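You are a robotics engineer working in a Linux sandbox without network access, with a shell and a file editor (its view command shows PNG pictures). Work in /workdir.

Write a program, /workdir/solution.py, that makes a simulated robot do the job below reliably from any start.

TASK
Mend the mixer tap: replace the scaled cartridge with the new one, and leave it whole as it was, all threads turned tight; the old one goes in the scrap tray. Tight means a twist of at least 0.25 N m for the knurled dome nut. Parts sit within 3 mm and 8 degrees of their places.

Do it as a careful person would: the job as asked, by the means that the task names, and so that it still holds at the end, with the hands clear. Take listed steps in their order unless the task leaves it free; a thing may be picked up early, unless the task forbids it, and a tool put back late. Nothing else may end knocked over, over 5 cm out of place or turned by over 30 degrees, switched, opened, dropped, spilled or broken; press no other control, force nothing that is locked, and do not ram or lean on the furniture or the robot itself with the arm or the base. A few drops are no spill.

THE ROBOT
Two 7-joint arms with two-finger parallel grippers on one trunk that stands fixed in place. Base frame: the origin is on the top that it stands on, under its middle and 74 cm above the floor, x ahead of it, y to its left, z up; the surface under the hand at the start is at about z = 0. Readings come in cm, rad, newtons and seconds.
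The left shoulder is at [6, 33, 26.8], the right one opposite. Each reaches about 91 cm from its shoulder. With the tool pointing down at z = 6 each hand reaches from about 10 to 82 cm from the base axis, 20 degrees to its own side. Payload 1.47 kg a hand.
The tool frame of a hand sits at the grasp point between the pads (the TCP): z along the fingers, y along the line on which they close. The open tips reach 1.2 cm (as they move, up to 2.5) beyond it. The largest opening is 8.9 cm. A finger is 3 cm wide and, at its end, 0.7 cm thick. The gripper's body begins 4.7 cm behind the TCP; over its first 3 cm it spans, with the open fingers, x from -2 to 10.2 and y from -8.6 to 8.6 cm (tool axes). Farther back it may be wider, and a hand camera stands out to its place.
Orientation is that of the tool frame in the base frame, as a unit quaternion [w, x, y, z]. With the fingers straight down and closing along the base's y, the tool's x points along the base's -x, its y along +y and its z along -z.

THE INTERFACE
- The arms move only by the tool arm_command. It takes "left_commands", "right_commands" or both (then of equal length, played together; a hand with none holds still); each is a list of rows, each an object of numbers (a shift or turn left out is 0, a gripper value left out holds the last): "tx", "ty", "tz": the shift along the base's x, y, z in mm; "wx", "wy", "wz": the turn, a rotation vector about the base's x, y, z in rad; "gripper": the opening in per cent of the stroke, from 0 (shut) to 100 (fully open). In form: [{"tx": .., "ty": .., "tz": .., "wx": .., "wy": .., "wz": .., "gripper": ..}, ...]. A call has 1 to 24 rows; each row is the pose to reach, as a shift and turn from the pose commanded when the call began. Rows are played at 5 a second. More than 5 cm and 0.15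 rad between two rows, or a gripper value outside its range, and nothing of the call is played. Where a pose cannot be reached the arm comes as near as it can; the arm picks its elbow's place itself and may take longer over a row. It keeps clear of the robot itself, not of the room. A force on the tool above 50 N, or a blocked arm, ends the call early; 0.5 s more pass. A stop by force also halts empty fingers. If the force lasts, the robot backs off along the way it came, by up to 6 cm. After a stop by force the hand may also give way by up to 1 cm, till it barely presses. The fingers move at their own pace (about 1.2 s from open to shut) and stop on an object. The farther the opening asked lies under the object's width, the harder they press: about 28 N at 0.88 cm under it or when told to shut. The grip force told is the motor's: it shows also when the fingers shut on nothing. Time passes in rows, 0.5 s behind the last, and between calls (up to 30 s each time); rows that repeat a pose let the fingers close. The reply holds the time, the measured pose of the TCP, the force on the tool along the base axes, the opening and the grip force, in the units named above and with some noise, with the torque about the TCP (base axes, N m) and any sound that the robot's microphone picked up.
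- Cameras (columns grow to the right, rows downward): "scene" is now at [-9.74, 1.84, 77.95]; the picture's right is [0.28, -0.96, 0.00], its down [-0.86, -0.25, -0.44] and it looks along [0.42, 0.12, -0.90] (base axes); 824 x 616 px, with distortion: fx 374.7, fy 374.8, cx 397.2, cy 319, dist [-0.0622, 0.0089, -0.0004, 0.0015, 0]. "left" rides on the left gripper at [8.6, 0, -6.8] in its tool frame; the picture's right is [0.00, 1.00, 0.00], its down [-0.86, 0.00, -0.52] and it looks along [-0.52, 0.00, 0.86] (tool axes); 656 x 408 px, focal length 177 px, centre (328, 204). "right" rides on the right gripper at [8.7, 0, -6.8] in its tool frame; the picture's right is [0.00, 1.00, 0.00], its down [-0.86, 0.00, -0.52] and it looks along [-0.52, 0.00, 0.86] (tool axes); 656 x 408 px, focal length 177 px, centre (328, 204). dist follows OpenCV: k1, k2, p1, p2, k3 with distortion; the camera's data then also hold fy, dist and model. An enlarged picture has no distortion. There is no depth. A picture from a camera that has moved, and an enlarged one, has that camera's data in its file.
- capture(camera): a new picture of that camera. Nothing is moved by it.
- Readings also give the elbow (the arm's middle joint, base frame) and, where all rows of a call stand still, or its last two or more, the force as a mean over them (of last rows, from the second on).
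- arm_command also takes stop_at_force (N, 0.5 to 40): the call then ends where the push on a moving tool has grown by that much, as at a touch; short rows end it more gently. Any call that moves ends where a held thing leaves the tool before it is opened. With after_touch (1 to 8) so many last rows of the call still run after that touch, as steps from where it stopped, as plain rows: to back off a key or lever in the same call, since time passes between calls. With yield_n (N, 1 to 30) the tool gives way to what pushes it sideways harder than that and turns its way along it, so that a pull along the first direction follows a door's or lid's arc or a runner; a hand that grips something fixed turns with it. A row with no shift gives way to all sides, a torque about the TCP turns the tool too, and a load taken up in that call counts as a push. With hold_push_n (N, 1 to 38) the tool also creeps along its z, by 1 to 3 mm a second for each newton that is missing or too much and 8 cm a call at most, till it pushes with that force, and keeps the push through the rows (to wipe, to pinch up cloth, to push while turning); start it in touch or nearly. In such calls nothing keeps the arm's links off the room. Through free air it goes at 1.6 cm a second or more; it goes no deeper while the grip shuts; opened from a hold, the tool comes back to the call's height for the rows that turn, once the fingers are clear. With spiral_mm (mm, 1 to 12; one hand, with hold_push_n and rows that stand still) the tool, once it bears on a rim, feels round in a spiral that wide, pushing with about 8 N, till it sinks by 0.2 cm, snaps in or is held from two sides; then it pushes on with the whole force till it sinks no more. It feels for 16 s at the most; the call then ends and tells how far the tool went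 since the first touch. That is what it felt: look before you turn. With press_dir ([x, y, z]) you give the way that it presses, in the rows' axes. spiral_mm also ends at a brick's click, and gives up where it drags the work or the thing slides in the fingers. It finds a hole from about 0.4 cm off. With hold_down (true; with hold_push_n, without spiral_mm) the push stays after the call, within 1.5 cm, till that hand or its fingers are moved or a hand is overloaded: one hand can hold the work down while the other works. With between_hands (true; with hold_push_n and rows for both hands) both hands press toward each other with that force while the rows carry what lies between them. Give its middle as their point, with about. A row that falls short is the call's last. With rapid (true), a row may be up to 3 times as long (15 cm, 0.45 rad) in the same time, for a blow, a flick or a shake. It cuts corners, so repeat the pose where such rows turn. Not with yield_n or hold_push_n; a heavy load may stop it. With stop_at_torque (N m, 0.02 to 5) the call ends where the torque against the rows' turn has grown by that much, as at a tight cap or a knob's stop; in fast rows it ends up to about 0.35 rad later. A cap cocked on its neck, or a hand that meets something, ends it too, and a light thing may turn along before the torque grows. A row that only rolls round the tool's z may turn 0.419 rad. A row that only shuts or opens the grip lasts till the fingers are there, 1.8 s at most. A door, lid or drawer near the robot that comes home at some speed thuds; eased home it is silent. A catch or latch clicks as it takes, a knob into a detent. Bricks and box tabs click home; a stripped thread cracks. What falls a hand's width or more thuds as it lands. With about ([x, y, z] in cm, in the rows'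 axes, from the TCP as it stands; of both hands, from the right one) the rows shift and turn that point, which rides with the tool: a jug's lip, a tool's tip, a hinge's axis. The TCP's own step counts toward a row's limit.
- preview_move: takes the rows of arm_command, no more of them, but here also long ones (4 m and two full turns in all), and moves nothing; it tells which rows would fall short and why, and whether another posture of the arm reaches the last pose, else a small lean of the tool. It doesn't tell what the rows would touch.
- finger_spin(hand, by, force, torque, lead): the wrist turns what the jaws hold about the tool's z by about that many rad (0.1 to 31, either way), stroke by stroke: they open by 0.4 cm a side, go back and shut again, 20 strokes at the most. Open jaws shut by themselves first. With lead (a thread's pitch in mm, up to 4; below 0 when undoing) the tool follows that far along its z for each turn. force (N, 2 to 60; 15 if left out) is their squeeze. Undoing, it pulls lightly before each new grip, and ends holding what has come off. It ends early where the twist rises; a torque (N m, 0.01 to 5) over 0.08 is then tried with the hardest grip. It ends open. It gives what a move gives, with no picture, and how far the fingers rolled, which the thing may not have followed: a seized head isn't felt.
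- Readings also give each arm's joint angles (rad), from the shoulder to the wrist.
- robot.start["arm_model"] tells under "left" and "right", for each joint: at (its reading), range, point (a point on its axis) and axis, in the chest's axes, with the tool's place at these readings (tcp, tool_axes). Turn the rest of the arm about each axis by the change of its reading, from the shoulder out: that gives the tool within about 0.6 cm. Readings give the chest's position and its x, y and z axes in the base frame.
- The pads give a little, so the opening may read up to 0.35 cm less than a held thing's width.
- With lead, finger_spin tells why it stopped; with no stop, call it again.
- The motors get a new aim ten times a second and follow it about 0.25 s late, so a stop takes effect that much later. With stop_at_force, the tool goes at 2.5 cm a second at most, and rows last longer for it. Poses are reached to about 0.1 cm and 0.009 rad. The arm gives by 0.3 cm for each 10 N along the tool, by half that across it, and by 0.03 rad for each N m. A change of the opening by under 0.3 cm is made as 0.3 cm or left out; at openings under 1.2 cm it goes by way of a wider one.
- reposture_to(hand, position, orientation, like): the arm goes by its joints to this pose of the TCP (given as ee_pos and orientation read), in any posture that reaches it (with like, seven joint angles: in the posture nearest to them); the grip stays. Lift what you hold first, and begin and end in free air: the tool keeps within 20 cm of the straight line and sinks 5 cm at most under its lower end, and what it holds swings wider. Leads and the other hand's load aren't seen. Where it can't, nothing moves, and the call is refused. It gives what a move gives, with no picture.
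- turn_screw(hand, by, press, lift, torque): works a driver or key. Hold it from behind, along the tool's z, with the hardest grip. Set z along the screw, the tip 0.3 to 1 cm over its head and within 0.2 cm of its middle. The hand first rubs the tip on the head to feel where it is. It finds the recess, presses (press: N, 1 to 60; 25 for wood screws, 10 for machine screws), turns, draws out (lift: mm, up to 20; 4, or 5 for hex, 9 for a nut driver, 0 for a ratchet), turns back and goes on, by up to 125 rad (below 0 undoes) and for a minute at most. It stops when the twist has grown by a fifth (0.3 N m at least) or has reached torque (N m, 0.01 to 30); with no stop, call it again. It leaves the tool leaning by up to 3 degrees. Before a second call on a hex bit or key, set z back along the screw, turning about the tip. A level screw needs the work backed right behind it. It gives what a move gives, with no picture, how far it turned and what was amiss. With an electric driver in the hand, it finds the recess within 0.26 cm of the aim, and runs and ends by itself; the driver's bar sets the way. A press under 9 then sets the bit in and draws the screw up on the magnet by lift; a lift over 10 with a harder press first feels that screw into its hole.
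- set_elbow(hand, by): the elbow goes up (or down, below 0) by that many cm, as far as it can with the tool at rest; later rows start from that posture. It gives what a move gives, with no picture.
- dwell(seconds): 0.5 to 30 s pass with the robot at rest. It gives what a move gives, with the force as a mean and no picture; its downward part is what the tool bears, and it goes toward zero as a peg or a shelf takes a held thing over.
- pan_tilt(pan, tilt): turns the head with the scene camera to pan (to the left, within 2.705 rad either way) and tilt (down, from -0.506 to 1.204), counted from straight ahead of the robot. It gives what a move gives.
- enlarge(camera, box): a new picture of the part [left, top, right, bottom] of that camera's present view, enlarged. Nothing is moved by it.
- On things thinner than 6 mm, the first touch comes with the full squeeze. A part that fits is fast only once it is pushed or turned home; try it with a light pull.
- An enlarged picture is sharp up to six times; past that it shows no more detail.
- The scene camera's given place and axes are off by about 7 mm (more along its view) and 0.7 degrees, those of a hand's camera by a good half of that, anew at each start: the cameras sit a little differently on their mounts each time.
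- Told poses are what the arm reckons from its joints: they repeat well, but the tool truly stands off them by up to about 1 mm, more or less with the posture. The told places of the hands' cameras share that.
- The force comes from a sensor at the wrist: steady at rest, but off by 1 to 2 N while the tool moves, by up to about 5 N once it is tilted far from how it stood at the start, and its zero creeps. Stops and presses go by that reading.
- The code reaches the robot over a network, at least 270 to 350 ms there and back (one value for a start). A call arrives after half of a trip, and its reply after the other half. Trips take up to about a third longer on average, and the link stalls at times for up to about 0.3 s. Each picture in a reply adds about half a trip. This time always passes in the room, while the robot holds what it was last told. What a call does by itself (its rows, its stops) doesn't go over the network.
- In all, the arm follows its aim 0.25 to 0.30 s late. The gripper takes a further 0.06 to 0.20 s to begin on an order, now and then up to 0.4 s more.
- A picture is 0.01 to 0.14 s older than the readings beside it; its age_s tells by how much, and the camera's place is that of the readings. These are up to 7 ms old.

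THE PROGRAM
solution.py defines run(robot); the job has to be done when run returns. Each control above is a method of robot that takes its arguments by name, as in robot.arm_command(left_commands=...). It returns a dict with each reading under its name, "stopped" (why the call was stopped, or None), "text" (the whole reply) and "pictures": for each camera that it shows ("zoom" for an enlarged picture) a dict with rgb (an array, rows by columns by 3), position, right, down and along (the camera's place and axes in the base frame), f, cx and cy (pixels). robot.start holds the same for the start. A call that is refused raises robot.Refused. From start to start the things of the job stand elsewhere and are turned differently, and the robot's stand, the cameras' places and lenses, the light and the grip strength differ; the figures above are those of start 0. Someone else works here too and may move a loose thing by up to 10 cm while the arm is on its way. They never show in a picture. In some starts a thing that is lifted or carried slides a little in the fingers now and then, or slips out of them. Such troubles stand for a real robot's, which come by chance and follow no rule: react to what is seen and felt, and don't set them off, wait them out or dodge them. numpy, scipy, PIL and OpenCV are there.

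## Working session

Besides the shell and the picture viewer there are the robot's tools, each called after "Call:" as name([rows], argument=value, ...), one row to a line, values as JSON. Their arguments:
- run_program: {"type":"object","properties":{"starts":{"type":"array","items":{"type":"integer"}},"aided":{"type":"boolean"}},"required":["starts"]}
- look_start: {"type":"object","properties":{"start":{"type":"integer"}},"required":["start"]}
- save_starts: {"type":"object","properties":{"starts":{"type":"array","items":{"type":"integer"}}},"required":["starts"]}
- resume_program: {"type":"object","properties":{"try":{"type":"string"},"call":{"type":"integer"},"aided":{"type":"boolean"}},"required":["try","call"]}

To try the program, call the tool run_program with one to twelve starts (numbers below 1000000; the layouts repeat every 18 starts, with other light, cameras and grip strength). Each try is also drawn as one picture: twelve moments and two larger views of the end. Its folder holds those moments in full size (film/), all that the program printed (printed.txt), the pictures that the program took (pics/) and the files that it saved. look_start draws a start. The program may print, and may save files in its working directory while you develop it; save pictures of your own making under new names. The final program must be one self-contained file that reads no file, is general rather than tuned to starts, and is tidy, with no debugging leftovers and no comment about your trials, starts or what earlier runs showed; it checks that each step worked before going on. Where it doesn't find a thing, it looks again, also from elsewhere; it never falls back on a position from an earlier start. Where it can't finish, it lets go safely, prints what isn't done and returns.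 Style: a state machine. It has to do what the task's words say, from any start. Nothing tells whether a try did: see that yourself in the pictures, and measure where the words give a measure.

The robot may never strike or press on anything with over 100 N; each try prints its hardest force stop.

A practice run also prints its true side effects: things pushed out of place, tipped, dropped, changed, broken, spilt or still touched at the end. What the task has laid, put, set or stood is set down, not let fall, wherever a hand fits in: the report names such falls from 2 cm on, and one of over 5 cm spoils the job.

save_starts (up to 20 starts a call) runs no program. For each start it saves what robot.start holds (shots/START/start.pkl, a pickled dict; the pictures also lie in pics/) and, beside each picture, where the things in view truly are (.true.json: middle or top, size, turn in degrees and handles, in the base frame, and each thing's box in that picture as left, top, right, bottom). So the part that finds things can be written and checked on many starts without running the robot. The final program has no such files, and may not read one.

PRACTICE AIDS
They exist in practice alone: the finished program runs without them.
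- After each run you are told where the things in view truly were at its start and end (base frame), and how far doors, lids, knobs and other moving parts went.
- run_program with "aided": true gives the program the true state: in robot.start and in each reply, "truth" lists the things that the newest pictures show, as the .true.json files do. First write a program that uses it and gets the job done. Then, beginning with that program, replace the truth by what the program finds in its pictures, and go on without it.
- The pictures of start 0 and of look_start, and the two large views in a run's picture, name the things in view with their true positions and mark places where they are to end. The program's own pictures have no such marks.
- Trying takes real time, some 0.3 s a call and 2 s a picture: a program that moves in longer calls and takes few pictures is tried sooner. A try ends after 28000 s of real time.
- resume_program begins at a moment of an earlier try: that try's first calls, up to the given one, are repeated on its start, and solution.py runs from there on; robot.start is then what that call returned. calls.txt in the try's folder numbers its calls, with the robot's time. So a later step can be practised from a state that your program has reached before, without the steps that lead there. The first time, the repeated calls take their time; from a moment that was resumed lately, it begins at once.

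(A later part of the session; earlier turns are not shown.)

```bash
cd /workdir; cat src/c_parts.py src/d_vision.py
```

```text
# ---------------------------------------------------------------- the things of the job

def tap_shape():
    bolts = [ring(0.41, 1.3, x, y, count=12) for x in (-5.6, 5.6) for y in (-4.6, 4.6)]
    spout = [(-1.5, -3, 7.15), (-1.5, -12.2, 7.25), (1.5, -12.2, 7.25), (1.5, -3, 7.15)]
    plate = np.r_[grid((-6, -4.3, 4.3, 6), (-3, -1, 1, 3), [1]), grid((-4, -2, 0, 2, 4), (-5, 5), [1])]
    around = np.r_[grid((-8.5, 8.5), (-5, 0, 5), [0]), grid((-5, 0, 5), (-7.5, 7.5), [0])]
    return Shape([block((-7, 7), (-6, 6), (0, 1)), lathe((2.65, 1), (2.65, 9.5)), lathe((2.05, 9.5), (2.05, 10.7)),
                  beam((-2, 1.55, 5.2, 7.35), (-12.35, 1.55, 5.2, 7.45))],
                 bolts + [frame_of((-6.98, 6.98), (-5.98, 5.98), 0.97), spout, ring(2.65, 9.52), ring(2.04, 10.7)],
                 spots=[("navy", plate), ("green", around), ("bare", grid([0], np.arange(-11.5, -3.5), [7.45]))],
                 spacing=0.7)


def lever_shape():
    def on_handle(x, y, depth):
        return x, y, 2.6 - 0.1 * y - depth

    rims = [[on_handle(x, y, depth) for x, y in ((-1.08, -1.5), (-1.08, -8.7), (1.08, -8.7), (1.08, -1.5))]
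            for depth in (0.18, 0.6)]
    faces = [on_handle(0, y, depth) for y in np.arange(-8, -2.0) for depth in (0, 0.7)]
    return Shape([lathe((1.9, 0), (1.9, 2.25), (1.69, 2.6)), beam((-0.95, 1.1, 2.05, 2.66), (-8.75, 1.1, 2.8, 3.44))],
                 [ring(1.69, 2.6), ring(1.9, 0, count=18), ring(0.27, 2.64, -0.4, 0.4, 12), ring(0.27, 2.64, 0.4, 0.4, 12)]
                 + rims, [(1.9, 0.3, 2.2)], [("bare", np.r_[faces, circle(1.2, 2.6, 6), circle(1.3, 0, 6)])], 0.45)


def nut_shape():
    return Shape([lathe((2.62, 0), (2.62, 1.75), (2.39, 2.32), (1.22, 2.6))],
                 [ring(1.22, 2.6), ring(2.39, 2.32, count=48), ring(2.62, 1.1), ring(2.62, 0), ring(2.1, 0)],
                 [(2.62, 0, 1.75)], [("bare", np.r_[circle(1.8, 2.47, 12), circle(2.35, 0, 12)])])


def cartridge_shape(colour):
    square = [(-0.5, -0.5), (0.5, -0.5), (0.5, 0.5), (-0.5, 0.5)]
    stem = [[(x, y, 4.3), (x, y, 6.3)] for x, y in square] + [frame_of((-0.36, 0.36), (-0.5, 0.5), 6.5)]
    lugs = [[(side * x, y, z) for x, y in ((1.75, -0.21), (2.02, -0.21), (2.02, 0.21), (1.75, 0.21))]
            for side in (-1, 1) for z in (2.55, 3.1)]
    lugs += [[(x, y, 2.55), (x, y, 3.1)] for x in (-2.02, 2.02) for y in (-0.21, 0.21)]
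    body = np.r_[circle(1.76, 0.8, 8), circle(1.76, 2.0, 8), circle(1.45, 3.2, 8), circle(1.0, 0, 4)]
    return Shape([lathe((1.76, 0), (1.76, 3.2)), lathe((1.15, 3.2), (1.15, 4.1), (1.04, 4.3)),
                  Solid(np.r_[grid((-0.5, 0.5), (-0.5, 0.5), (4.3, 6.3)), grid((-0.36, 0.36), (-0.5, 0.5), [6.5])]),
                  block((-2.02, 2.02), (-0.21, 0.21), (2.55, 3.1))],
                 [ring(1.76, 0), ring(1.76, 3.2), ring(1.15, 3.2), ring(1.12, 4.2, count=24)] + stem + lugs,
                 [(1.76, 0, 3.2), (1.15, 3.2, 4.1)],
                 [(colour, body), ("pale", np.r_[circle(1.15, 3.8, 6), circle(0.5, 5.5, 4), circle(0.2, 6.5, 3)])], 0.25)


def tray_shape():
    around = np.r_[grid((-7.7, 7.7), (-4, 0, 4), [0]), grid((-4, 0, 4), (-6.7, 6.7), [0])]
    sides = [[(x, -4.3, 3), (x, 4.3, 3)] for x in (-6.5, 6.5)] + [[(-5.3, y, 3), (5.3, y, 3)] for y in (-5.5, 5.5)]
    return Shape([block((-6.5, 6.5), (-5.5, 5.5), (0, 3))], sides,
                 spots=[("red", grid((-5.6, -2, 2, 5.6), (-4.6, -1.5, 1.5, 4.6), [3])), ("green", around)], spacing=0.8)


def leaflet_shape():
    def on_face(spots):
        return np.array([(u, -9.65 + 0.494 * v, 0.87 * v) for u, v in spots])

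    border = on_face([(-21, 0), (21, 0), (21, 30.45), (-21, 30.45), (-21, 0)])
    paper = on_face([(u, v) for u in (-20, -7, 7, 20) for v in (1, 7, 13.5, 20, 26)] + [(0, 29), (10, 29), (19, 29)])
    print_ = on_face([(-17, 18), (-12, 18), (-4, 4), (1, 4), (9.5, 3.5), (9.5, 9.5), (13, 3.5), (13, 9.5)])
    return Shape([Solid([(x, y, z) for x in (-21, 21) for y, z in ((-9.65, 0), (5.4, 26.5), (9.65, 0))])], [border],
                 spots=[("pale", paper), ("dark", print_), ("green", grid(np.arange(-20, 21, 5), [-12.5], [0]))],
                 spacing=2.0)


SHAPES = {"tap": tap_shape(), "lever": lever_shape(), "nut": nut_shape(), "old": cartridge_shape("bare"),
          "new": cartridge_shape("blue"), "tray": tray_shape(), "leaflet": leaflet_shape()}
PARTS = ("lever", "nut", "old", "new")
NAMES = {"lever": "lever", "nut": "dome nut", "old": "scaled cartridge", "new": "new cartridge",
         "tap": "tap", "tray": "scrap tray", "leaflet": "leaflet"}
SEAT_HEIGHT = {"lever": 12.4, "nut": 9.6, "old": 7.7, "new": 7.7}
TRAY_FLOOR = 0.4
CAMERA_MAST = [block((-10, 8), (-2.5, 2.5), (7, 11)), lathe((5.5, 0), (5.5, 8)),
               Solid(np.r_[circle(2.5, 10) - [3, 0, 0], circle(3.0, 70) - [10, 0, 0]])]


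# ---------------------------------------------------------------- pictures

COLOURS = ("green", "bare", "red", "blue", "navy", "pale", "dark")
DIRECTIONS = 8


def ramp(values, zero, one):
    return np.clip((values - zero) / (one - zero), 0, 1)


class View:
    """A picture with its camera, and the robot as balls where it stood then."""

    def __init__(self, picture, correction=np.eye(4), robot=np.zeros((0, 4))):
        self.rgb, self.robot = picture["rgb"], robot
        self.told = shift(*picture["position"])
        axes = np.c_[picture["right"], picture["down"], picture["along"]]
        self.told[:3, :3] = Rotation.from_matrix(axes).as_matrix()
        self.focal = np.array([picture["f"], picture.get("fy", picture["f"])], float)
        self.centre = np.array([picture["cx"], picture["cy"]]) - 0.5
        self.dist = np.array(picture.get("dist", np.zeros(5)), float)
        self.size = np.array(self.rgb.shape[1::-1])
        self.correct(correction)

    def correct(self, correction):
        """Moves the camera by what is known of the error of its mount."""
        self.camera = self.told @ correction
        self.eye = place_of(self.camera)

    def project(self, points):
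        local = (np.asarray(points, float) - self.eye) @ self.camera[:3, :3]
        flat = np.clip(local[..., :2] / np.maximum(local[..., 2:], 1e-3), -2.5, 2.5)
        square = flat[..., :1] ** 2 + flat[..., 1:] ** 2
        return self.centre + self.focal * flat * (1 + square * (self.dist[0] + square * self.dist[1]))

    def scale(self, point):
        """Pixels per cm at a point."""
        return self.focal[0] / max((point - self.eye) @ self.camera[:3, 2], 3.0)

    def shows(self, pixels, border=0):
        return ((pixels >= border) & (pixels <= self.size - 1 - border)).all(-1)

    def on_level(self, pixels, z):
        """Where the rays through some pixels meet a level plane."""
        seen = (np.asarray(pixels, float) - self.centre) / self.focal
        flat = seen
        for _ in range(5):
            square = (flat ** 2).sum(-1, keepdims=True)
            flat = seen / (1 + square * (self.dist[0] + square * self.dist[1]))
        rays = np.concatenate([flat, np.ones_like(flat[..., :1])], -1) @ self.camera[:3, :3].T
        return self.eye + rays * (z - self.eye[2]) / np.minimum(rays[..., 2:], -1e-3)

    def sample(self, image, pixels):
        """Values of an image of this view's size at some pixels."""
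        flat = np.asarray(pixels, np.float32).reshape(-1, 2)
        padded = np.r_[flat, np.zeros((-len(flat) % 512, 2), np.float32)].reshape(-1, 512, 2)
        values = cv2.remap(image, padded[..., 0], padded[..., 1], cv2.INTER_LINEAR, borderMode=cv2.BORDER_REPLICATE)
        return values.reshape((-1,) + image.shape[2:])[:len(flat)].reshape(np.shape(pixels)[:-1] + image.shape[2:])

    def normals(self, points, tangents):
        """The directions in the picture across some edges."""
        along = unit(self.project(points + 0.01 * tangents) - self.project(points))
        return along[:, ::-1] * [1, -1]

    @cached_property
    def colours(self):
        """How much each pixel has of each colour, with the green mat as the standard of light and tint."""
        red, green, blue = np.log(cv2.GaussianBlur(self.rgb, (0, 0), 0.8).astype(np.float32) + 6).transpose(2, 0, 1)
        leafy, warm = 2 * green - red - blue, red - blue
        mat = (leafy > 0.27) & (np.abs(warm) < 0.35)
        tint, level = (np.median(warm[mat]), np.median(green[mat])) if mat.mean() > 0.01 else (0.0, 4.6)
        warm, light = warm - tint, green - level
        grassy = ramp(leafy, 0.16, 0.28) * ramp(np.abs(warm), 0.4, 0.25)
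        return {"green": grassy, "bare": 1 - grassy, "red": ramp(-leafy, 0.4, 0.7) * ramp(warm, 0.5, 0.8),
                "blue": ramp(-warm, 0.5, 0.8),
                "navy": ramp(-warm, 0.08, 0.2) * ramp(-warm, 0.9, 0.7) * ramp(leafy, 0.25, 0.12) * ramp(light, 0.4, 0.1),
                "pale": ramp(np.abs(leafy), 0.22, 0.12) * ramp(np.abs(warm), 0.4, 0.25) * ramp(light, -0.3, 0.1),
                "dark": (1 - grassy) * ramp(light, 0.2, -0.2)}

    @cached_property
    def gradients(self):
        """The products of the picture's gradients, in units of a faint edge."""
        smooth = cv2.GaussianBlur(np.log(self.rgb.astype(np.float32) + 25), (0, 0), 1.0)
        across, down = cv2.Sobel(smooth, -1, 1, 0) / 8, cv2.Sobel(smooth, -1, 0, 1) / 8
        products = np.dstack([(across * across).sum(2), (across * down).sum(2), (down * down).sum(2)])
        return products / (0.02 + 2 * np.sqrt(np.median(products[..., 0] + products[..., 2]))) ** 2


def contrast(products, normals):
    """How clear an edge across some normals is, from 0 to 1."""
    x, y = normals[..., 0], normals[..., 1]
    across = products[..., 0] * x * x + 2 * products[..., 1] * x * y + products[..., 2] * y * y
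    along = products[..., 0] + products[..., 2] - across
    strength = np.maximum(np.sqrt(np.maximum(across, 0)) - 1.5 * np.sqrt(np.maximum(along, 0)), 0)
    return strength / (strength + 1)


def moved(pose, motion, frame):
    """A pose after a small shift and turn along the axes of a frame."""
    return frame @ shift(*motion[:3]) @ turn(*motion[3:]) @ inverse(frame) @ pose


class Trace:
    """The edges of a thing that a view should show, and what the picture has within some reach of them."""

    def __init__(self, view, shape, pose, hidden, reach):
        points, tangents = shape.edges(carry(inverse(pose), view.eye))
        placed = carry(pose, points)
        seen = view.shows(view.project(placed), 4) & ~hidden(view, placed)
        self.view, self.points = view, points[seen]
        self.pixels = view.project(placed[seen])
        self.normals = view.normals(placed[seen], tangents[seen] @ pose[:3, :3].T)
        self.scale = view.scale(carry(pose, shape.middle))
        self.half = int(np.clip(np.ceil(2 * reach * self.scale), 6, 240))
        self.ladder = 0.5 * np.arange(-self.half, self.half + 1)
        self.strength = np.zeros((0, len(self.ladder)))
        if seen.any():
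            rungs = self.pixels[:, None] + self.ladder[:, None] * self.normals[:, None]
            self.strength = contrast(view.sample(view.gradients, rungs), self.normals[:, None])

    def offsets(self, pose):
        """How many pixels across themselves the edges move when the thing has another pose."""
        return ((self.view.project(carry(pose, self.points)) - self.pixels) * self.normals).sum(1)

    def agreement(self, offsets, slack):
        """The sum of the contrast met with each column of offsets."""
        width = max(1.0, 2 * slack * self.scale)
        near = ndimage.gaussian_filter1d(ndimage.maximum_filter1d(self.strength, 2 * int(width / 2) + 1), width / 2)
        rungs = np.clip(np.round(2 * offsets).astype(int) + self.half, 0, 2 * self.half)
        return np.take_along_axis(near, rungs, 1).sum(0)

    def nearest(self, offsets, slack):
        """The offsets and contrasts of the best edges near some offsets."""
        width = max(1.2, slack * self.scale)
        crests = np.where(self.strength >= ndimage.maximum_filter1d(self.strength, 3), self.strength, 0)
        merit = crests * np.exp(-0.5 * ((self.ladder - offsets[:, None]) / width) ** 2)
        return self.ladder[merit.argmax(1)], merit.max(1)


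class Fit:
    """The pose at which a shape's edges best match some views, and the share of them that is then met."""

    def __init__(self, shape, views, pose, spread, hidden, frame=None):
        frame = shift(*carry(pose, shape.middle)) if frame is None else frame
        spread = np.maximum(spread, 1e-4)
        draws = np.random.default_rng(0).normal(size=(6, 1500))
        motion = np.zeros(6)
        reach = 2 * max(spread[:3].max(), spread[3:].max() * shape.radius, 0.05)
        while True:
            now = moved(pose, motion, frame)
            traces = [Trace(view, shape, now, hidden, 1.5 * reach) for view in views]
            self.traces = traces = [trace for trace in traces if len(trace.points)]
            self.pose, self.count, self.support = now, sum(len(trace.points) for trace in traces), 0.0
            if self.count < 12:
                return
            if reach < 0.04:
                break
            rates = [np.column_stack([trace.offsets(moved(pose, motion + step, frame)) / 1e-3
                                      for step in 1e-3 * np.eye(6)]) for trace in traces]
            stiffness = sum(rate.T @ rate / trace.scale ** 2 for rate, trace in zip(rates, traces)) / self.count
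            steps = np.linalg.cholesky(np.linalg.inv(stiffness / (reach / 2.5) ** 2 + np.diag(spread ** -2.0))) @ draws
            merit = sum(trace.agreement(rate @ steps, reach / 6) for rate, trace in zip(rates, traces))
            step = steps[:, np.argmax(merit / self.count - 0.002 * (((motion + steps.T) / spread) ** 2).sum(1))]
            for _ in range(2):
                normal, pull = np.diag(spread ** -2.0), -motion / spread ** 2
                for rate, trace in zip(rates, traces):
                    target, weight = trace.nearest(rate @ step, reach / 6)
                    weight = weight ** 2 / (2.0 + 0.03 * trace.scale) ** 2
                    normal, pull = normal + rate.T @ (weight[:, None] * rate), pull + rate.T @ (weight * target)
                step = np.linalg.solve(normal, pull)
            motion, reach = motion + step, reach / 2.5
        met = [trace.nearest(np.zeros(len(trace.points)), 0.05)[1] for trace in traces]
        self.support = float(ramp(np.concatenate(met), 0.2, 0.5).mean())
```

```bash
cd /workdir; cat src/e_plan.py dev/job0.py
```

```text
# ---------------------------------------------------------------- room and planning

HOVER = 4.5
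SPARE_OPENING = 1.8


class Room:
    """What is known of the table and of the things on it."""

    def __init__(self, arms):
        self.arms = arms
        self.poses = {}
        self.mat = Mat()

    def obstacles(self, skip=()):
        return [(inverse(pose), solid) for name, pose in self.poses.items() if name not in skip for solid in SOLIDS[name]]

    def gap(self, balls, skip=()):
        """The least distance of some balls from the things, and from the wall behind the table."""
        points, radii = balls[:, :3], balls[:, 3]
        gaps = [(solid.distance(carry(into, points)) - radii).min() for into, solid in self.obstacles(skip)]
        return min(gaps + [(self.mat.room_ahead(points) - radii).min()])

    def robot_gap(self, arm, balls):
        """The least distance of some balls of one arm from the rest of the robot."""
        points, radii = balls[:, :3], balls[:, 3]
        gaps = [(solid.distance(points) - radii).min() for solid in CAMERA_MAST]
        others = [np.c_[np.linspace(each.shoulder * [1, 1, 0], each.shoulder, 6), np.linspace(6.3, 7.5, 6)]
                  for each in self.arms]
        for each in self.arms:
            if each is not arm:
                others += [each.link_balls(each.reading("joint angles")), moved_balls(each.pose, PALM_BALLS)]
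        others = np.vstack(others)
        between = np.linalg.norm(points[:, None] - others[:, :3], axis=2) - radii[:, None] - others[:, 3]
        return min(gaps + [between.min()])

    def hidden(self, eye, points, skip=()):
        """Which points the things, the mast or the arms' feet hide from an eye."""
        blocked = np.zeros(len(points), bool)
        foot = lathe((6.5, 0), (6.5, 33))
        robot = [(np.eye(4), solid) for solid in CAMERA_MAST]
        robot += [(shift(*-arm.shoulder[:2]), foot) for arm in self.arms]
        for into, solid in self.obstacles(skip) + robot:
            blocked |= solid.entry(carry(into, eye), carry(into, points), skin=0.05) < 1
        return blocked

    def strain(self, arm, tool, opening, skip=(), least=0.5):
        """How awkward a pose of the hand is, from 0 up; None where it is out of reach or touches something."""
        fingers = moved_balls(tool, np.r_[finger_balls(opening), finger_balls(max(opening - SPARE_OPENING, 0))])
        palm = moved_balls(tool, PALM_BALLS)
        if (fingers[:, 2] - fingers[:, 3]).min() < 0.1 or (palm[:, 2] - palm[:, 3]).min() < 0.5:
            return None
        gap = min(self.gap(fingers, skip), self.gap(palm) - 0.5)
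        own = self.robot_gap(arm, np.r_[fingers, palm])
        if gap < least or own < 0.5:
            return None
        joints = arm.posture(tool)
        if joints is None or self.gap(arm.link_balls(joints)) < 1.5:
            return None
        return (max(0, 2.5 - gap) + 0.5 * max(0, 5 - own) + 3 * max(0, abs(joints[6]) - 2.0) + 0.15 * abs(joints[6])
                + 8 * max(0, joints[3] - 2.9) + 4 * max(0, 1.35 - joints[3]))

    def path(self, arm, goal, opening, load=None):
        """Poses from the arm's aim to a goal: up, round the arm's foot and down, as low as is clear."""
        start = arm.aim
        balls = np.r_[finger_balls(opening), PALM_BALLS, np.zeros((0, 4)) if load is None else load]
        needed = min([2.0] + [self.gap(moved_balls(end, balls)) - 0.05 for end in (start, goal)])
        wrist = -arm.sense * arm.reading("joint angles")[6]
        ends = []
        for tool, near in ((start, wrist), (goal, 0.0)):
            reach, bearing = arm.polar(tool[:3, 3])
            roll = near + wrapped(yaw_of(tool) - bearing - near)
            ends.append((np.array([reach, bearing, roll]), turn(z=-yaw_of(tool)) @ shift(*-tool[:3, 3]) @ tool))
        (first, first_lean), (last, last_lean) = ends
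        length = np.hypot(last[0] - first[0], (last[1] - first[1]) * max(first[0], last[0]))
        angle = abs(last[1:].sum() - first[1:].sum()) + apart(first_lean, last_lean)[1]
        count = int(max(1, np.ceil(length / 3.0), np.ceil(angle / 0.13)))
        for height in np.arange(max(start[2, 3], goal[2, 3]), 47.0, 2.0):
            poses = []
            for share in np.linspace(0, 1, count + 1):
                reach, bearing, roll = first + share * (last - first)
                x, y = arm.shoulder[:2] + reach * np.array([np.cos(bearing), np.sin(bearing)])
                poses.append(standing(x, y, height, bearing + roll) @ blend(first_lean, last_lean, share))
            poses = straight(start, poses[0]) + poses[1:] + straight(poses[-1], goal)
            swept = np.vstack([moved_balls(pose, balls) for pose in poses])
            if self.gap(swept) >= needed and self.robot_gap(arm, swept) > 0:
                return poses
        return None

    def free_spots(self, name, centre, yaws):
        """Upright poses on bare mat near a centre, with room for a hand round them, the nearest first."""
        outline = outline_balls(name)
        spots = []
        for dx, dy in itertools.product(np.arange(-36, 37, 2.0), repeat=2):
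            x, y = centre[0] + dx, centre[1] + dy
            if self.mat.margin(x, y) < 6.0:
                continue
            for yaw in yaws:
                pose = standing(x, y, 0, yaw)
                balls = moved_balls(pose, np.r_[outline, [(0, 0, 2.0, 3.0)]])
                gap = self.gap(balls, skip=[name])
                if gap > 2.5 and self.mat.margin(*balls[:, :2].T).min() > 3.0:
                    spots.append((0.1 * np.hypot(dx, dy) + 0.6 * max(0, 6 - gap), pose))
        return sorted(spots, key=lambda spot: spot[0])


def straight(start, goal, step=3.0):
    count = int(np.ceil(apart(start, goal)[0] / step - 0.01))
    return [blend(start, goal, (i + 1) / count) for i in range(count)]


def upright_grip(name, yaw, lean=0.0):
    """The tool's pose in the frame of a part that is gripped from above, leaning about the closing line."""
    pad = 1.0
    above_tips = tip_reach(GRIP_WIDTH[name]) - pad
    return standing(0, 0, GRIP_DEPTH[name] + pad + 0.8 * abs(np.sin(lean)), yaw) @ DOWN @ turn(y=lean) @ shift(z=-above_tips)


# ---- first aided job (development only)
import pickle
TN={'lever':'tap lever','nut':'knurled dome nut','old':'scaled cartridge','new':'new cartridge','tray':'scrap tray','leaflet':'leaflet'}
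np.set_printoptions(precision=2,suppress=True,linewidth=170)
class Job:
    def __init__(s,robot):
        s.link=Link(robot); s.arms=[Arm(s.link,'right'),Arm(s.link,'left')]; s.room=Room(s.arms); s.log=[]; s.truth={}; s.held=None; s.grip=None
        s.room.mat.add([View(p) for p in robot.start['pictures'].values()])
        s.mount={a.side:inverse(a.pose)@View(robot.start['pictures'][a.side]).told for a in s.arms}
        s.take(robot.start); s.arm=s.arms[0]
    def take(s,r):
        s.raw={t['name']:t for t in r.get('truth',[])}
        for k,n in TN.items():
            if n in s.raw:
                t=s.raw[n]; P=standing(*t['centre'][:2],t['foot_top_z'][0],np.radians(t['yaw']))
                if k=='lever': P=P@shift(y=3.45)
                s.truth[k]=P
    def shot(s,tag,cam,point=None,radius=0):
        if point is None: r=s.link.call('capture',camera=cam); pic=r['pictures'][cam]
        else:
            a=[a for a in s.arms if a.side==cam][0]; l=carry(inverse(a.pose@s.mount[cam]),point)
            hh=max(34,radius*176.7/l[2]); hw=hh*656/408; u=np.clip([328+176.7*l[0]/l[2],204+176.7*l[1]/l[2]],[hw,hh],[656-hw,408-hh])
            r=s.link.call('enlarge',camera=cam,box=[float(v) for v in (u[0]-hw,u[1]-hh,u[0]+hw,u[1]+hh)]); pic=r['pictures']['zoom']
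        s.take(r); s.log.append(dict(tag=tag,cam=cam,pic=pic,truth=s.raw,held=s.held,grip=s.grip,now={k:v for k,v in s.link.now.items() if k not in('pictures','truth','arm_model','text')}))
        return pic
    def say(s,tag):
        a=s.arm; n=s.link.now; ex=[x for x in n['text'].split('\n') if not x.startswith(('t:','left','right','chest','head'))]
        print(f"{n['t']} {tag} p={place_of(a.pose)} yaw={np.degrees(yaw_of(a.pose)):.0f} w={a.opening} F={a.force} {[e[:100] for e in ex]}")
    def go(s,arm,options,opening,then=lambda t:[]):
        load=None if s.held is None or arm is not s.arm else moved_balls(inverse(s.grip),outline_balls(s.held))
        for o in sorted(options,key=lambda o:o[0])[:12]:
            path=s.room.path(arm,o[1],max(opening or 0,arm.opening),load)
            if path is None: print('   no path'); continue
            if not arm.can_follow(path+then(o)): print('   preview no',round(o[0],2),place_of(o[1]),round(np.degrees(yaw_of(o[1]))),arm.verdict[25:150]); continue
            st=arm.play(path,opening)
            if st:
                s.say('STOPPED')
                if s.held: s.inhand('stopped')
                raise Setback(st)
            arm.settle(o[1])
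            if apart(arm.pose,o[1])[0]>0.3: s.say('SHORT'); raise Setback('short')
            return o
        raise Setback('no way')
    def opts(s,arm,tools,opening,skip=()):
        return [(c+extra,t) for extra,t in tools for c in [s.room.strain(arm,t,opening,skip)] if c is not None]
    def seat(s,n): return s.room.poses['tap']@shift(z=SEAT_HEIGHT[n])
    def pick(s,n,targets=None,leans=(0,),skip=()):
        arm=s.arm; w=GRIP_WIDTH[n]+SPARE_OPENING
        for attempt in range(4):
            P=s.room.poses[n]; O=[]
            for i,yaw in enumerate(GRIP_YAWS[n]):
              for lean in leans:
                G=upright_grip(n,yaw,lean); c=s.room.strain(arm,P@G,w,skip=PARTS+('tap',) if P[2,3]>5 else [n])
                if c is None: continue
                if targets is not None:
                    cs=[]
                    for c0,T in targets:
                        c1=s.room.strain(arm,T@G,w,skip=skip)
                        if c1 is not None: cs.append(c0+c1)
                        if len(cs)>3: break
                    if not cs: continue
                    c+=min(cs)
                O.append((c+(0.2*i if n!='nut' else 0)+3*abs(lean),P@G@shift(z=-HOVER),G))
            if not O: return False
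            try: _,H,G=s.go(arm,O,w,lambda o:[P@o[2]])
            except Setback as e: print('pick',e); return False
            s.shot('wide '+n,arm.side)
            s.shot('hover '+n,arm.side,carry(P,[0,0,1.5 if n in('lever','nut') else 3.2]),3.8)
            if apart(P,s.truth[n])[0]>0.3:
                print('MOVED',n,place_of(P),s.raw.get(TN[n])); s.room.poses[n]=s.truth[n]; s.shot('moved','scene'); continue
            st=arm.line(P@G,step=1.0,stop_at_force=6); 
            if st: s.say('bump'); raise Setback('bump')
            arm.grip(0); s.say('gripped '+n); s.held,s.grip=n,G; del s.room.poses[n]
            s.inhand('gripped'); return True
    def fetch(s,n):
        T=[(0,s.seat(n)@turn(z=y)) for y in SYMMETRY[n]]
        for k in range(3):
            if s.pick(n,T,skip=PARTS+('tap',)): return
            print('RELOCATE',n)
            if not s.pick(n,None,leans=(0,-.25,.25,-.45,.45,-.6,.6)): raise Setback('cannot pick '+n)
            s.lift(3); s.park()
        raise Setback('fetch')
    def press(s,force,t):
        a=s.arm; a.play([a.aim]*3); zero=a.force
        a.line(shift(z=-.3)@t,step=0.3,stop_at_force=5); s.say(f'touch dz={a.pose[2,3]-t[2,3]:.2f}')
        for k in range(25):
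            felt=a.force-zero
            if felt[2]>force: break
            a.play([shift(*0.012*felt[:2],-np.clip(0.03*(force+2-felt[2]),0.05,0.3))@a.aim]*3); print(f'      push dz={a.pose[2,3]-t[2,3]:.2f} xy={a.pose[:2,3]-t[:2,3]} F={a.force-zero}',[x for x in s.link.now['text'].split('\n') if 'heard' in x or 'stopped' in x])
        a.play([a.pose]*3); s.say('eased')
    def inhand(s,tag):
        n=s.held; P=s.arm.pose@inverse(s.grip)
        s.shot(tag+' '+n,s.arm.side,carry(P,[0,0,1.5 if n in('lever','nut') else 3.2]),3.8)
        t=s.raw.get(TN[n]); d=place_of(inverse(s.arm.pose)@s.truth[n])-place_of(inverse(s.grip))
        print('    inhand',tag,n,'d(tool)',d,'tilt',t and t['tilt'],'dyaw',round(np.degrees(wrapped(yaw_of(s.truth[n])-yaw_of(P)))),'w',s.arm.opening, 'SLID' if np.abs(d).max()>.2 or (t and t['tilt']>1) else '', t if np.abs(d).max()>.2 else '')
        if s.arm.opening<GRIP_WIDTH[n]-.5:
            s.say('LOST'); s.link.call('dwell',seconds=2); s.shot('lost',s.arm.side); s.shot('lost','scene'); print(s.raw.get(TN[n])); raise Setback('lost')
    def lift(s,h,slow=0):
        a=s.arm; z0=a.aim
        ps=straight(z0,shift(z=slow)@z0,0.3)+straight(shift(z=slow)@z0,shift(z=h)@z0,1.5)
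        a.play(ps); s.say('lifted'); s.inhand('lifted')
    def put(s,spots,skip=(),watch=None):
        a=s.arm; n=s.held; O=[]; w=GRIP_WIDTH[n]+SPARE_OPENING
        for c0,P in spots:
            c=s.room.strain(a,P@s.grip,w,skip=skip)
            if c is not None: O.append((c+c0,shift(z=3.5)@P@s.grip,P))
            if len(O)>40: break
        _,H,P=s.go(a,O,None,lambda o:[o[2]@s.grip]); s.inhand('carried'); s.shot('wide carried '+n,a.side)
        for k in s.room.poses:
            if k in s.truth and k!='old' and apart(s.room.poses[k],s.truth[k])[0]>.5:
                print('MOVED (seen on put)',k,place_of(s.room.poses[k]),s.raw.get(TN[k])); s.room.poses[k]=s.truth[k]
                if k==watch: return False
        a.line(shift(z=1.0)@P@s.grip); a.line(shift(z=-1)@P@s.grip,step=0.3,stop_at_force=4); s.say('down')
        a.grip(w); s.held=None; a.line(a.aim@shift(z=-HOVER)); s.shot('put '+n,a.side,carry(P,[0,0,2]),4.5); s.room.poses[n]=s.truth[n]; print('    put',n,place_of(P),s.raw.get(TN[n])); return True
    def park(s):
        n=s.held; y0=yaw_of(s.room.poses['tap'])
        spots=s.room.free_spots(n,place_of(s.room.poses['tap']),{'lever':y0+np.array([0,np.pi/2,-np.pi/2]),'nut':[yaw_of(s.grip)*-1+s.arm.polar(place_of(s.room.poses['tap']))[1]]}.get(n,y0+np.arange(4)*np.pi/2))
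        s.put([o for o in spots if 24<s.arm.polar(place_of(o[1]))[0]<60 and o[1][0,3]>16 and s.room.arms[1].polar(place_of(o[1]))[0]>20])
    def over(s,h):
        a=s.arm; n=s.held
        O=[(c,shift(z=h)@t,t) for y in SYMMETRY[n] for t in [s.seat(n)@turn(z=y)@s.grip] for c in [s.room.strain(a,t,2.8,skip=PARTS+('tap',))] if c is not None]
        t=s.go(a,O,None)[2]; s.inhand('over'); return t
    def release(s,n,w):
        a=s.arm; a.grip(w); s.held=None; a.line(shift(z=HOVER+1)@a.aim); s.shot('mounted '+n,a.side,carry(s.seat(n),[0,0,2.5]),3.8); s.room.poses[n]=s.truth[n]; print('    mounted',s.raw.get(TN[n]))
    def undo(s):
        a=s.arm; c=place_of(a.aim); b=a.polar(c)[1]; roll=a.roll(a.aim); turned=0
        at=lambda r: standing(c[0],c[1],c[2]+min(0.6,turned*0.15/2/np.pi),b+r)@DOWN
        sweep=lambda r0,r1:[at(r) for r in np.linspace(r0,r1,int(np.ceil(abs(r1-r0)/0.41))+1)[1:]]
        for k in range(10):
            st=a.play(sweep(roll,2.6)); turned+=2.6-roll; s.say(f'stroke {turned:.1f} M={a.reading("moment")}')
            st=a.line(shift(z=0.9)@at(2.6),step=0.1,stop_at_force=6); s.say('pull')
            if not st: return
            a.play([at(2.6)]); a.grip(6.4); a.play(sweep(2.6,-2.6)); a.settle(at(-2.6)); a.grip(0); roll=-2.6
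        raise Setback('nut stays')
    def run(s):
        R=s.room
        for a in s.arms[::-1]:
            b=-0.15*np.sign(a.shoulder[1]); t=standing(a.shoulder[0]+27*np.cos(b),a.shoulder[1]+27*np.sin(b),37,b)@DOWN
            p=R.path(a,t,8.9)
            if p is None: print('no survey path',a.side); continue
            a.play(p); a.settle(t)
        R.mat.add([View(s.shot('survey',c)) for c in ('scene','left','right')])
        for a in s.arms:
            if all(k in s.truth for k in ('new','tray','leaflet')): break
            for d in (1.6,-1.6):
                t=turn(z=d); t=shift(*place_of(a.aim))@standing(0,0,0,a.polar(place_of(a.aim))[1]+d)@DOWN
                p=R.path(a,t,8.9)
                if p: a.play(p); R.mat.add([View(s.shot('survey2',a.side))])
        for k in TN:
            if k in s.truth: R.poses[k]=s.truth[k]
        print('found',list(R.poses),R.mat.limits)
        R.poses['tap']=tap=standing(*R.poses['nut'][:2,3],0,yaw_of(R.poses['lever'])); R.poses['old']=s.seat('old')
        arm,idle=s.arms
        work=np.array([place_of(R.poses[k]) for k in ('tap','new','tray')])
        s.go(idle,[(c-0.1*min(45,np.linalg.norm(work[:,:2]-t[:2,3],axis=1).min()),t) for b in np.radians(np.arange(-30,121,15)) for r in (27,40) for t in [standing(6+r*np.cos(b),33+r*np.sin(b),38,b)@DOWN] for c in [R.strain(idle,t,8.9,least=5)] if c is not None],None)
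        for roll in (-1.9,0,1.9):
            b=arm.polar(place_of(tap))[1]
            O=s.opts(arm,[(abs(d),standing(*tap[:2,3],23,b+roll+d)@DOWN) for d in (0,.3,-.3,.6,-.6)],8.9)
            s.go(arm,O,8.9); s.shot('tap plate',arm.side,carry(tap,[0,0,4]),10); s.shot('tap dots',arm.side,carry(tap,[0,-1,15]),3.5)
        s.pick('lever'); s.lift(4,2.1); s.park()
        s.pick('nut')
        s.undo()
        s.inhand('undone'); s.lift(4.6); s.park()
        def tray_spots():
            tr=R.poses['tray']
            return sorted([(0.3*np.hypot(x,y),standing(*carry(tr,[x,y,TRAY_FLOOR]),yaw)) for x in (0,-2,2,-3.4,3.4) for y in (0,-2.4,2.4) for yaw in np.arange(6)*np.pi/3],key=lambda o:o[0])
        if not s.pick('old',tray_spots(),skip=['tray']): 
            print('LEANING old'); s.pick('old',tray_spots(),skip=['tray'],leans=(-.25,.25,-.45,.45))
        s.lift(5,1.8)
        for k in range(3):
            if s.put(tray_spots(),skip=['tray'],watch='tray'): break
        print('    tray now',s.raw.get('scrap tray'))
        s.fetch('new'); s.lift(3); t=s.over(4.2); s.press(25,t)
        s.inhand('seated'); s.release('new',2.8)
        s.fetch('nut'); s.lift(3); t=s.over(5.6)
        arm.line(shift(z=-.3)@t,step=0.4,stop_at_force=4); s.say(f'touch dz={arm.pose[2,3]-t[2,3]:.2f}')
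        for i in range(6):
            r=s.link.call('finger_spin',hand=arm.side,by=31,force=40,lead=1.5,torque=0.45); arm.aim=arm.pose; s.say(f'spin dz={arm.pose[2,3]-t[2,3]:.2f}')
            s.shot('spun',arm.side,carry(s.seat('nut'),[0,0,1.5]),3.8); print('      ',s.raw.get(TN['nut']))
            if r['stopped']: break
        s.release('nut',7)
        s.fetch('lever'); s.lift(3); t=s.over(2.8); s.press(36,t)
        s.inhand('seated')
        st=arm.line(shift(z=.3)@arm.aim,step=0.1,stop_at_force=3); s.say('tug'); 
        s.release('lever',5.6); print('DONE')
def run(robot):
    j=Job(robot)
    try: j.run()
    except Exception as e:
        import traceback; print('SETBACK',traceback.format_exc()[-500:])
    finally: pickle.dump(j.log,open('log.pkl','wb')); print('\n'*1500)
```

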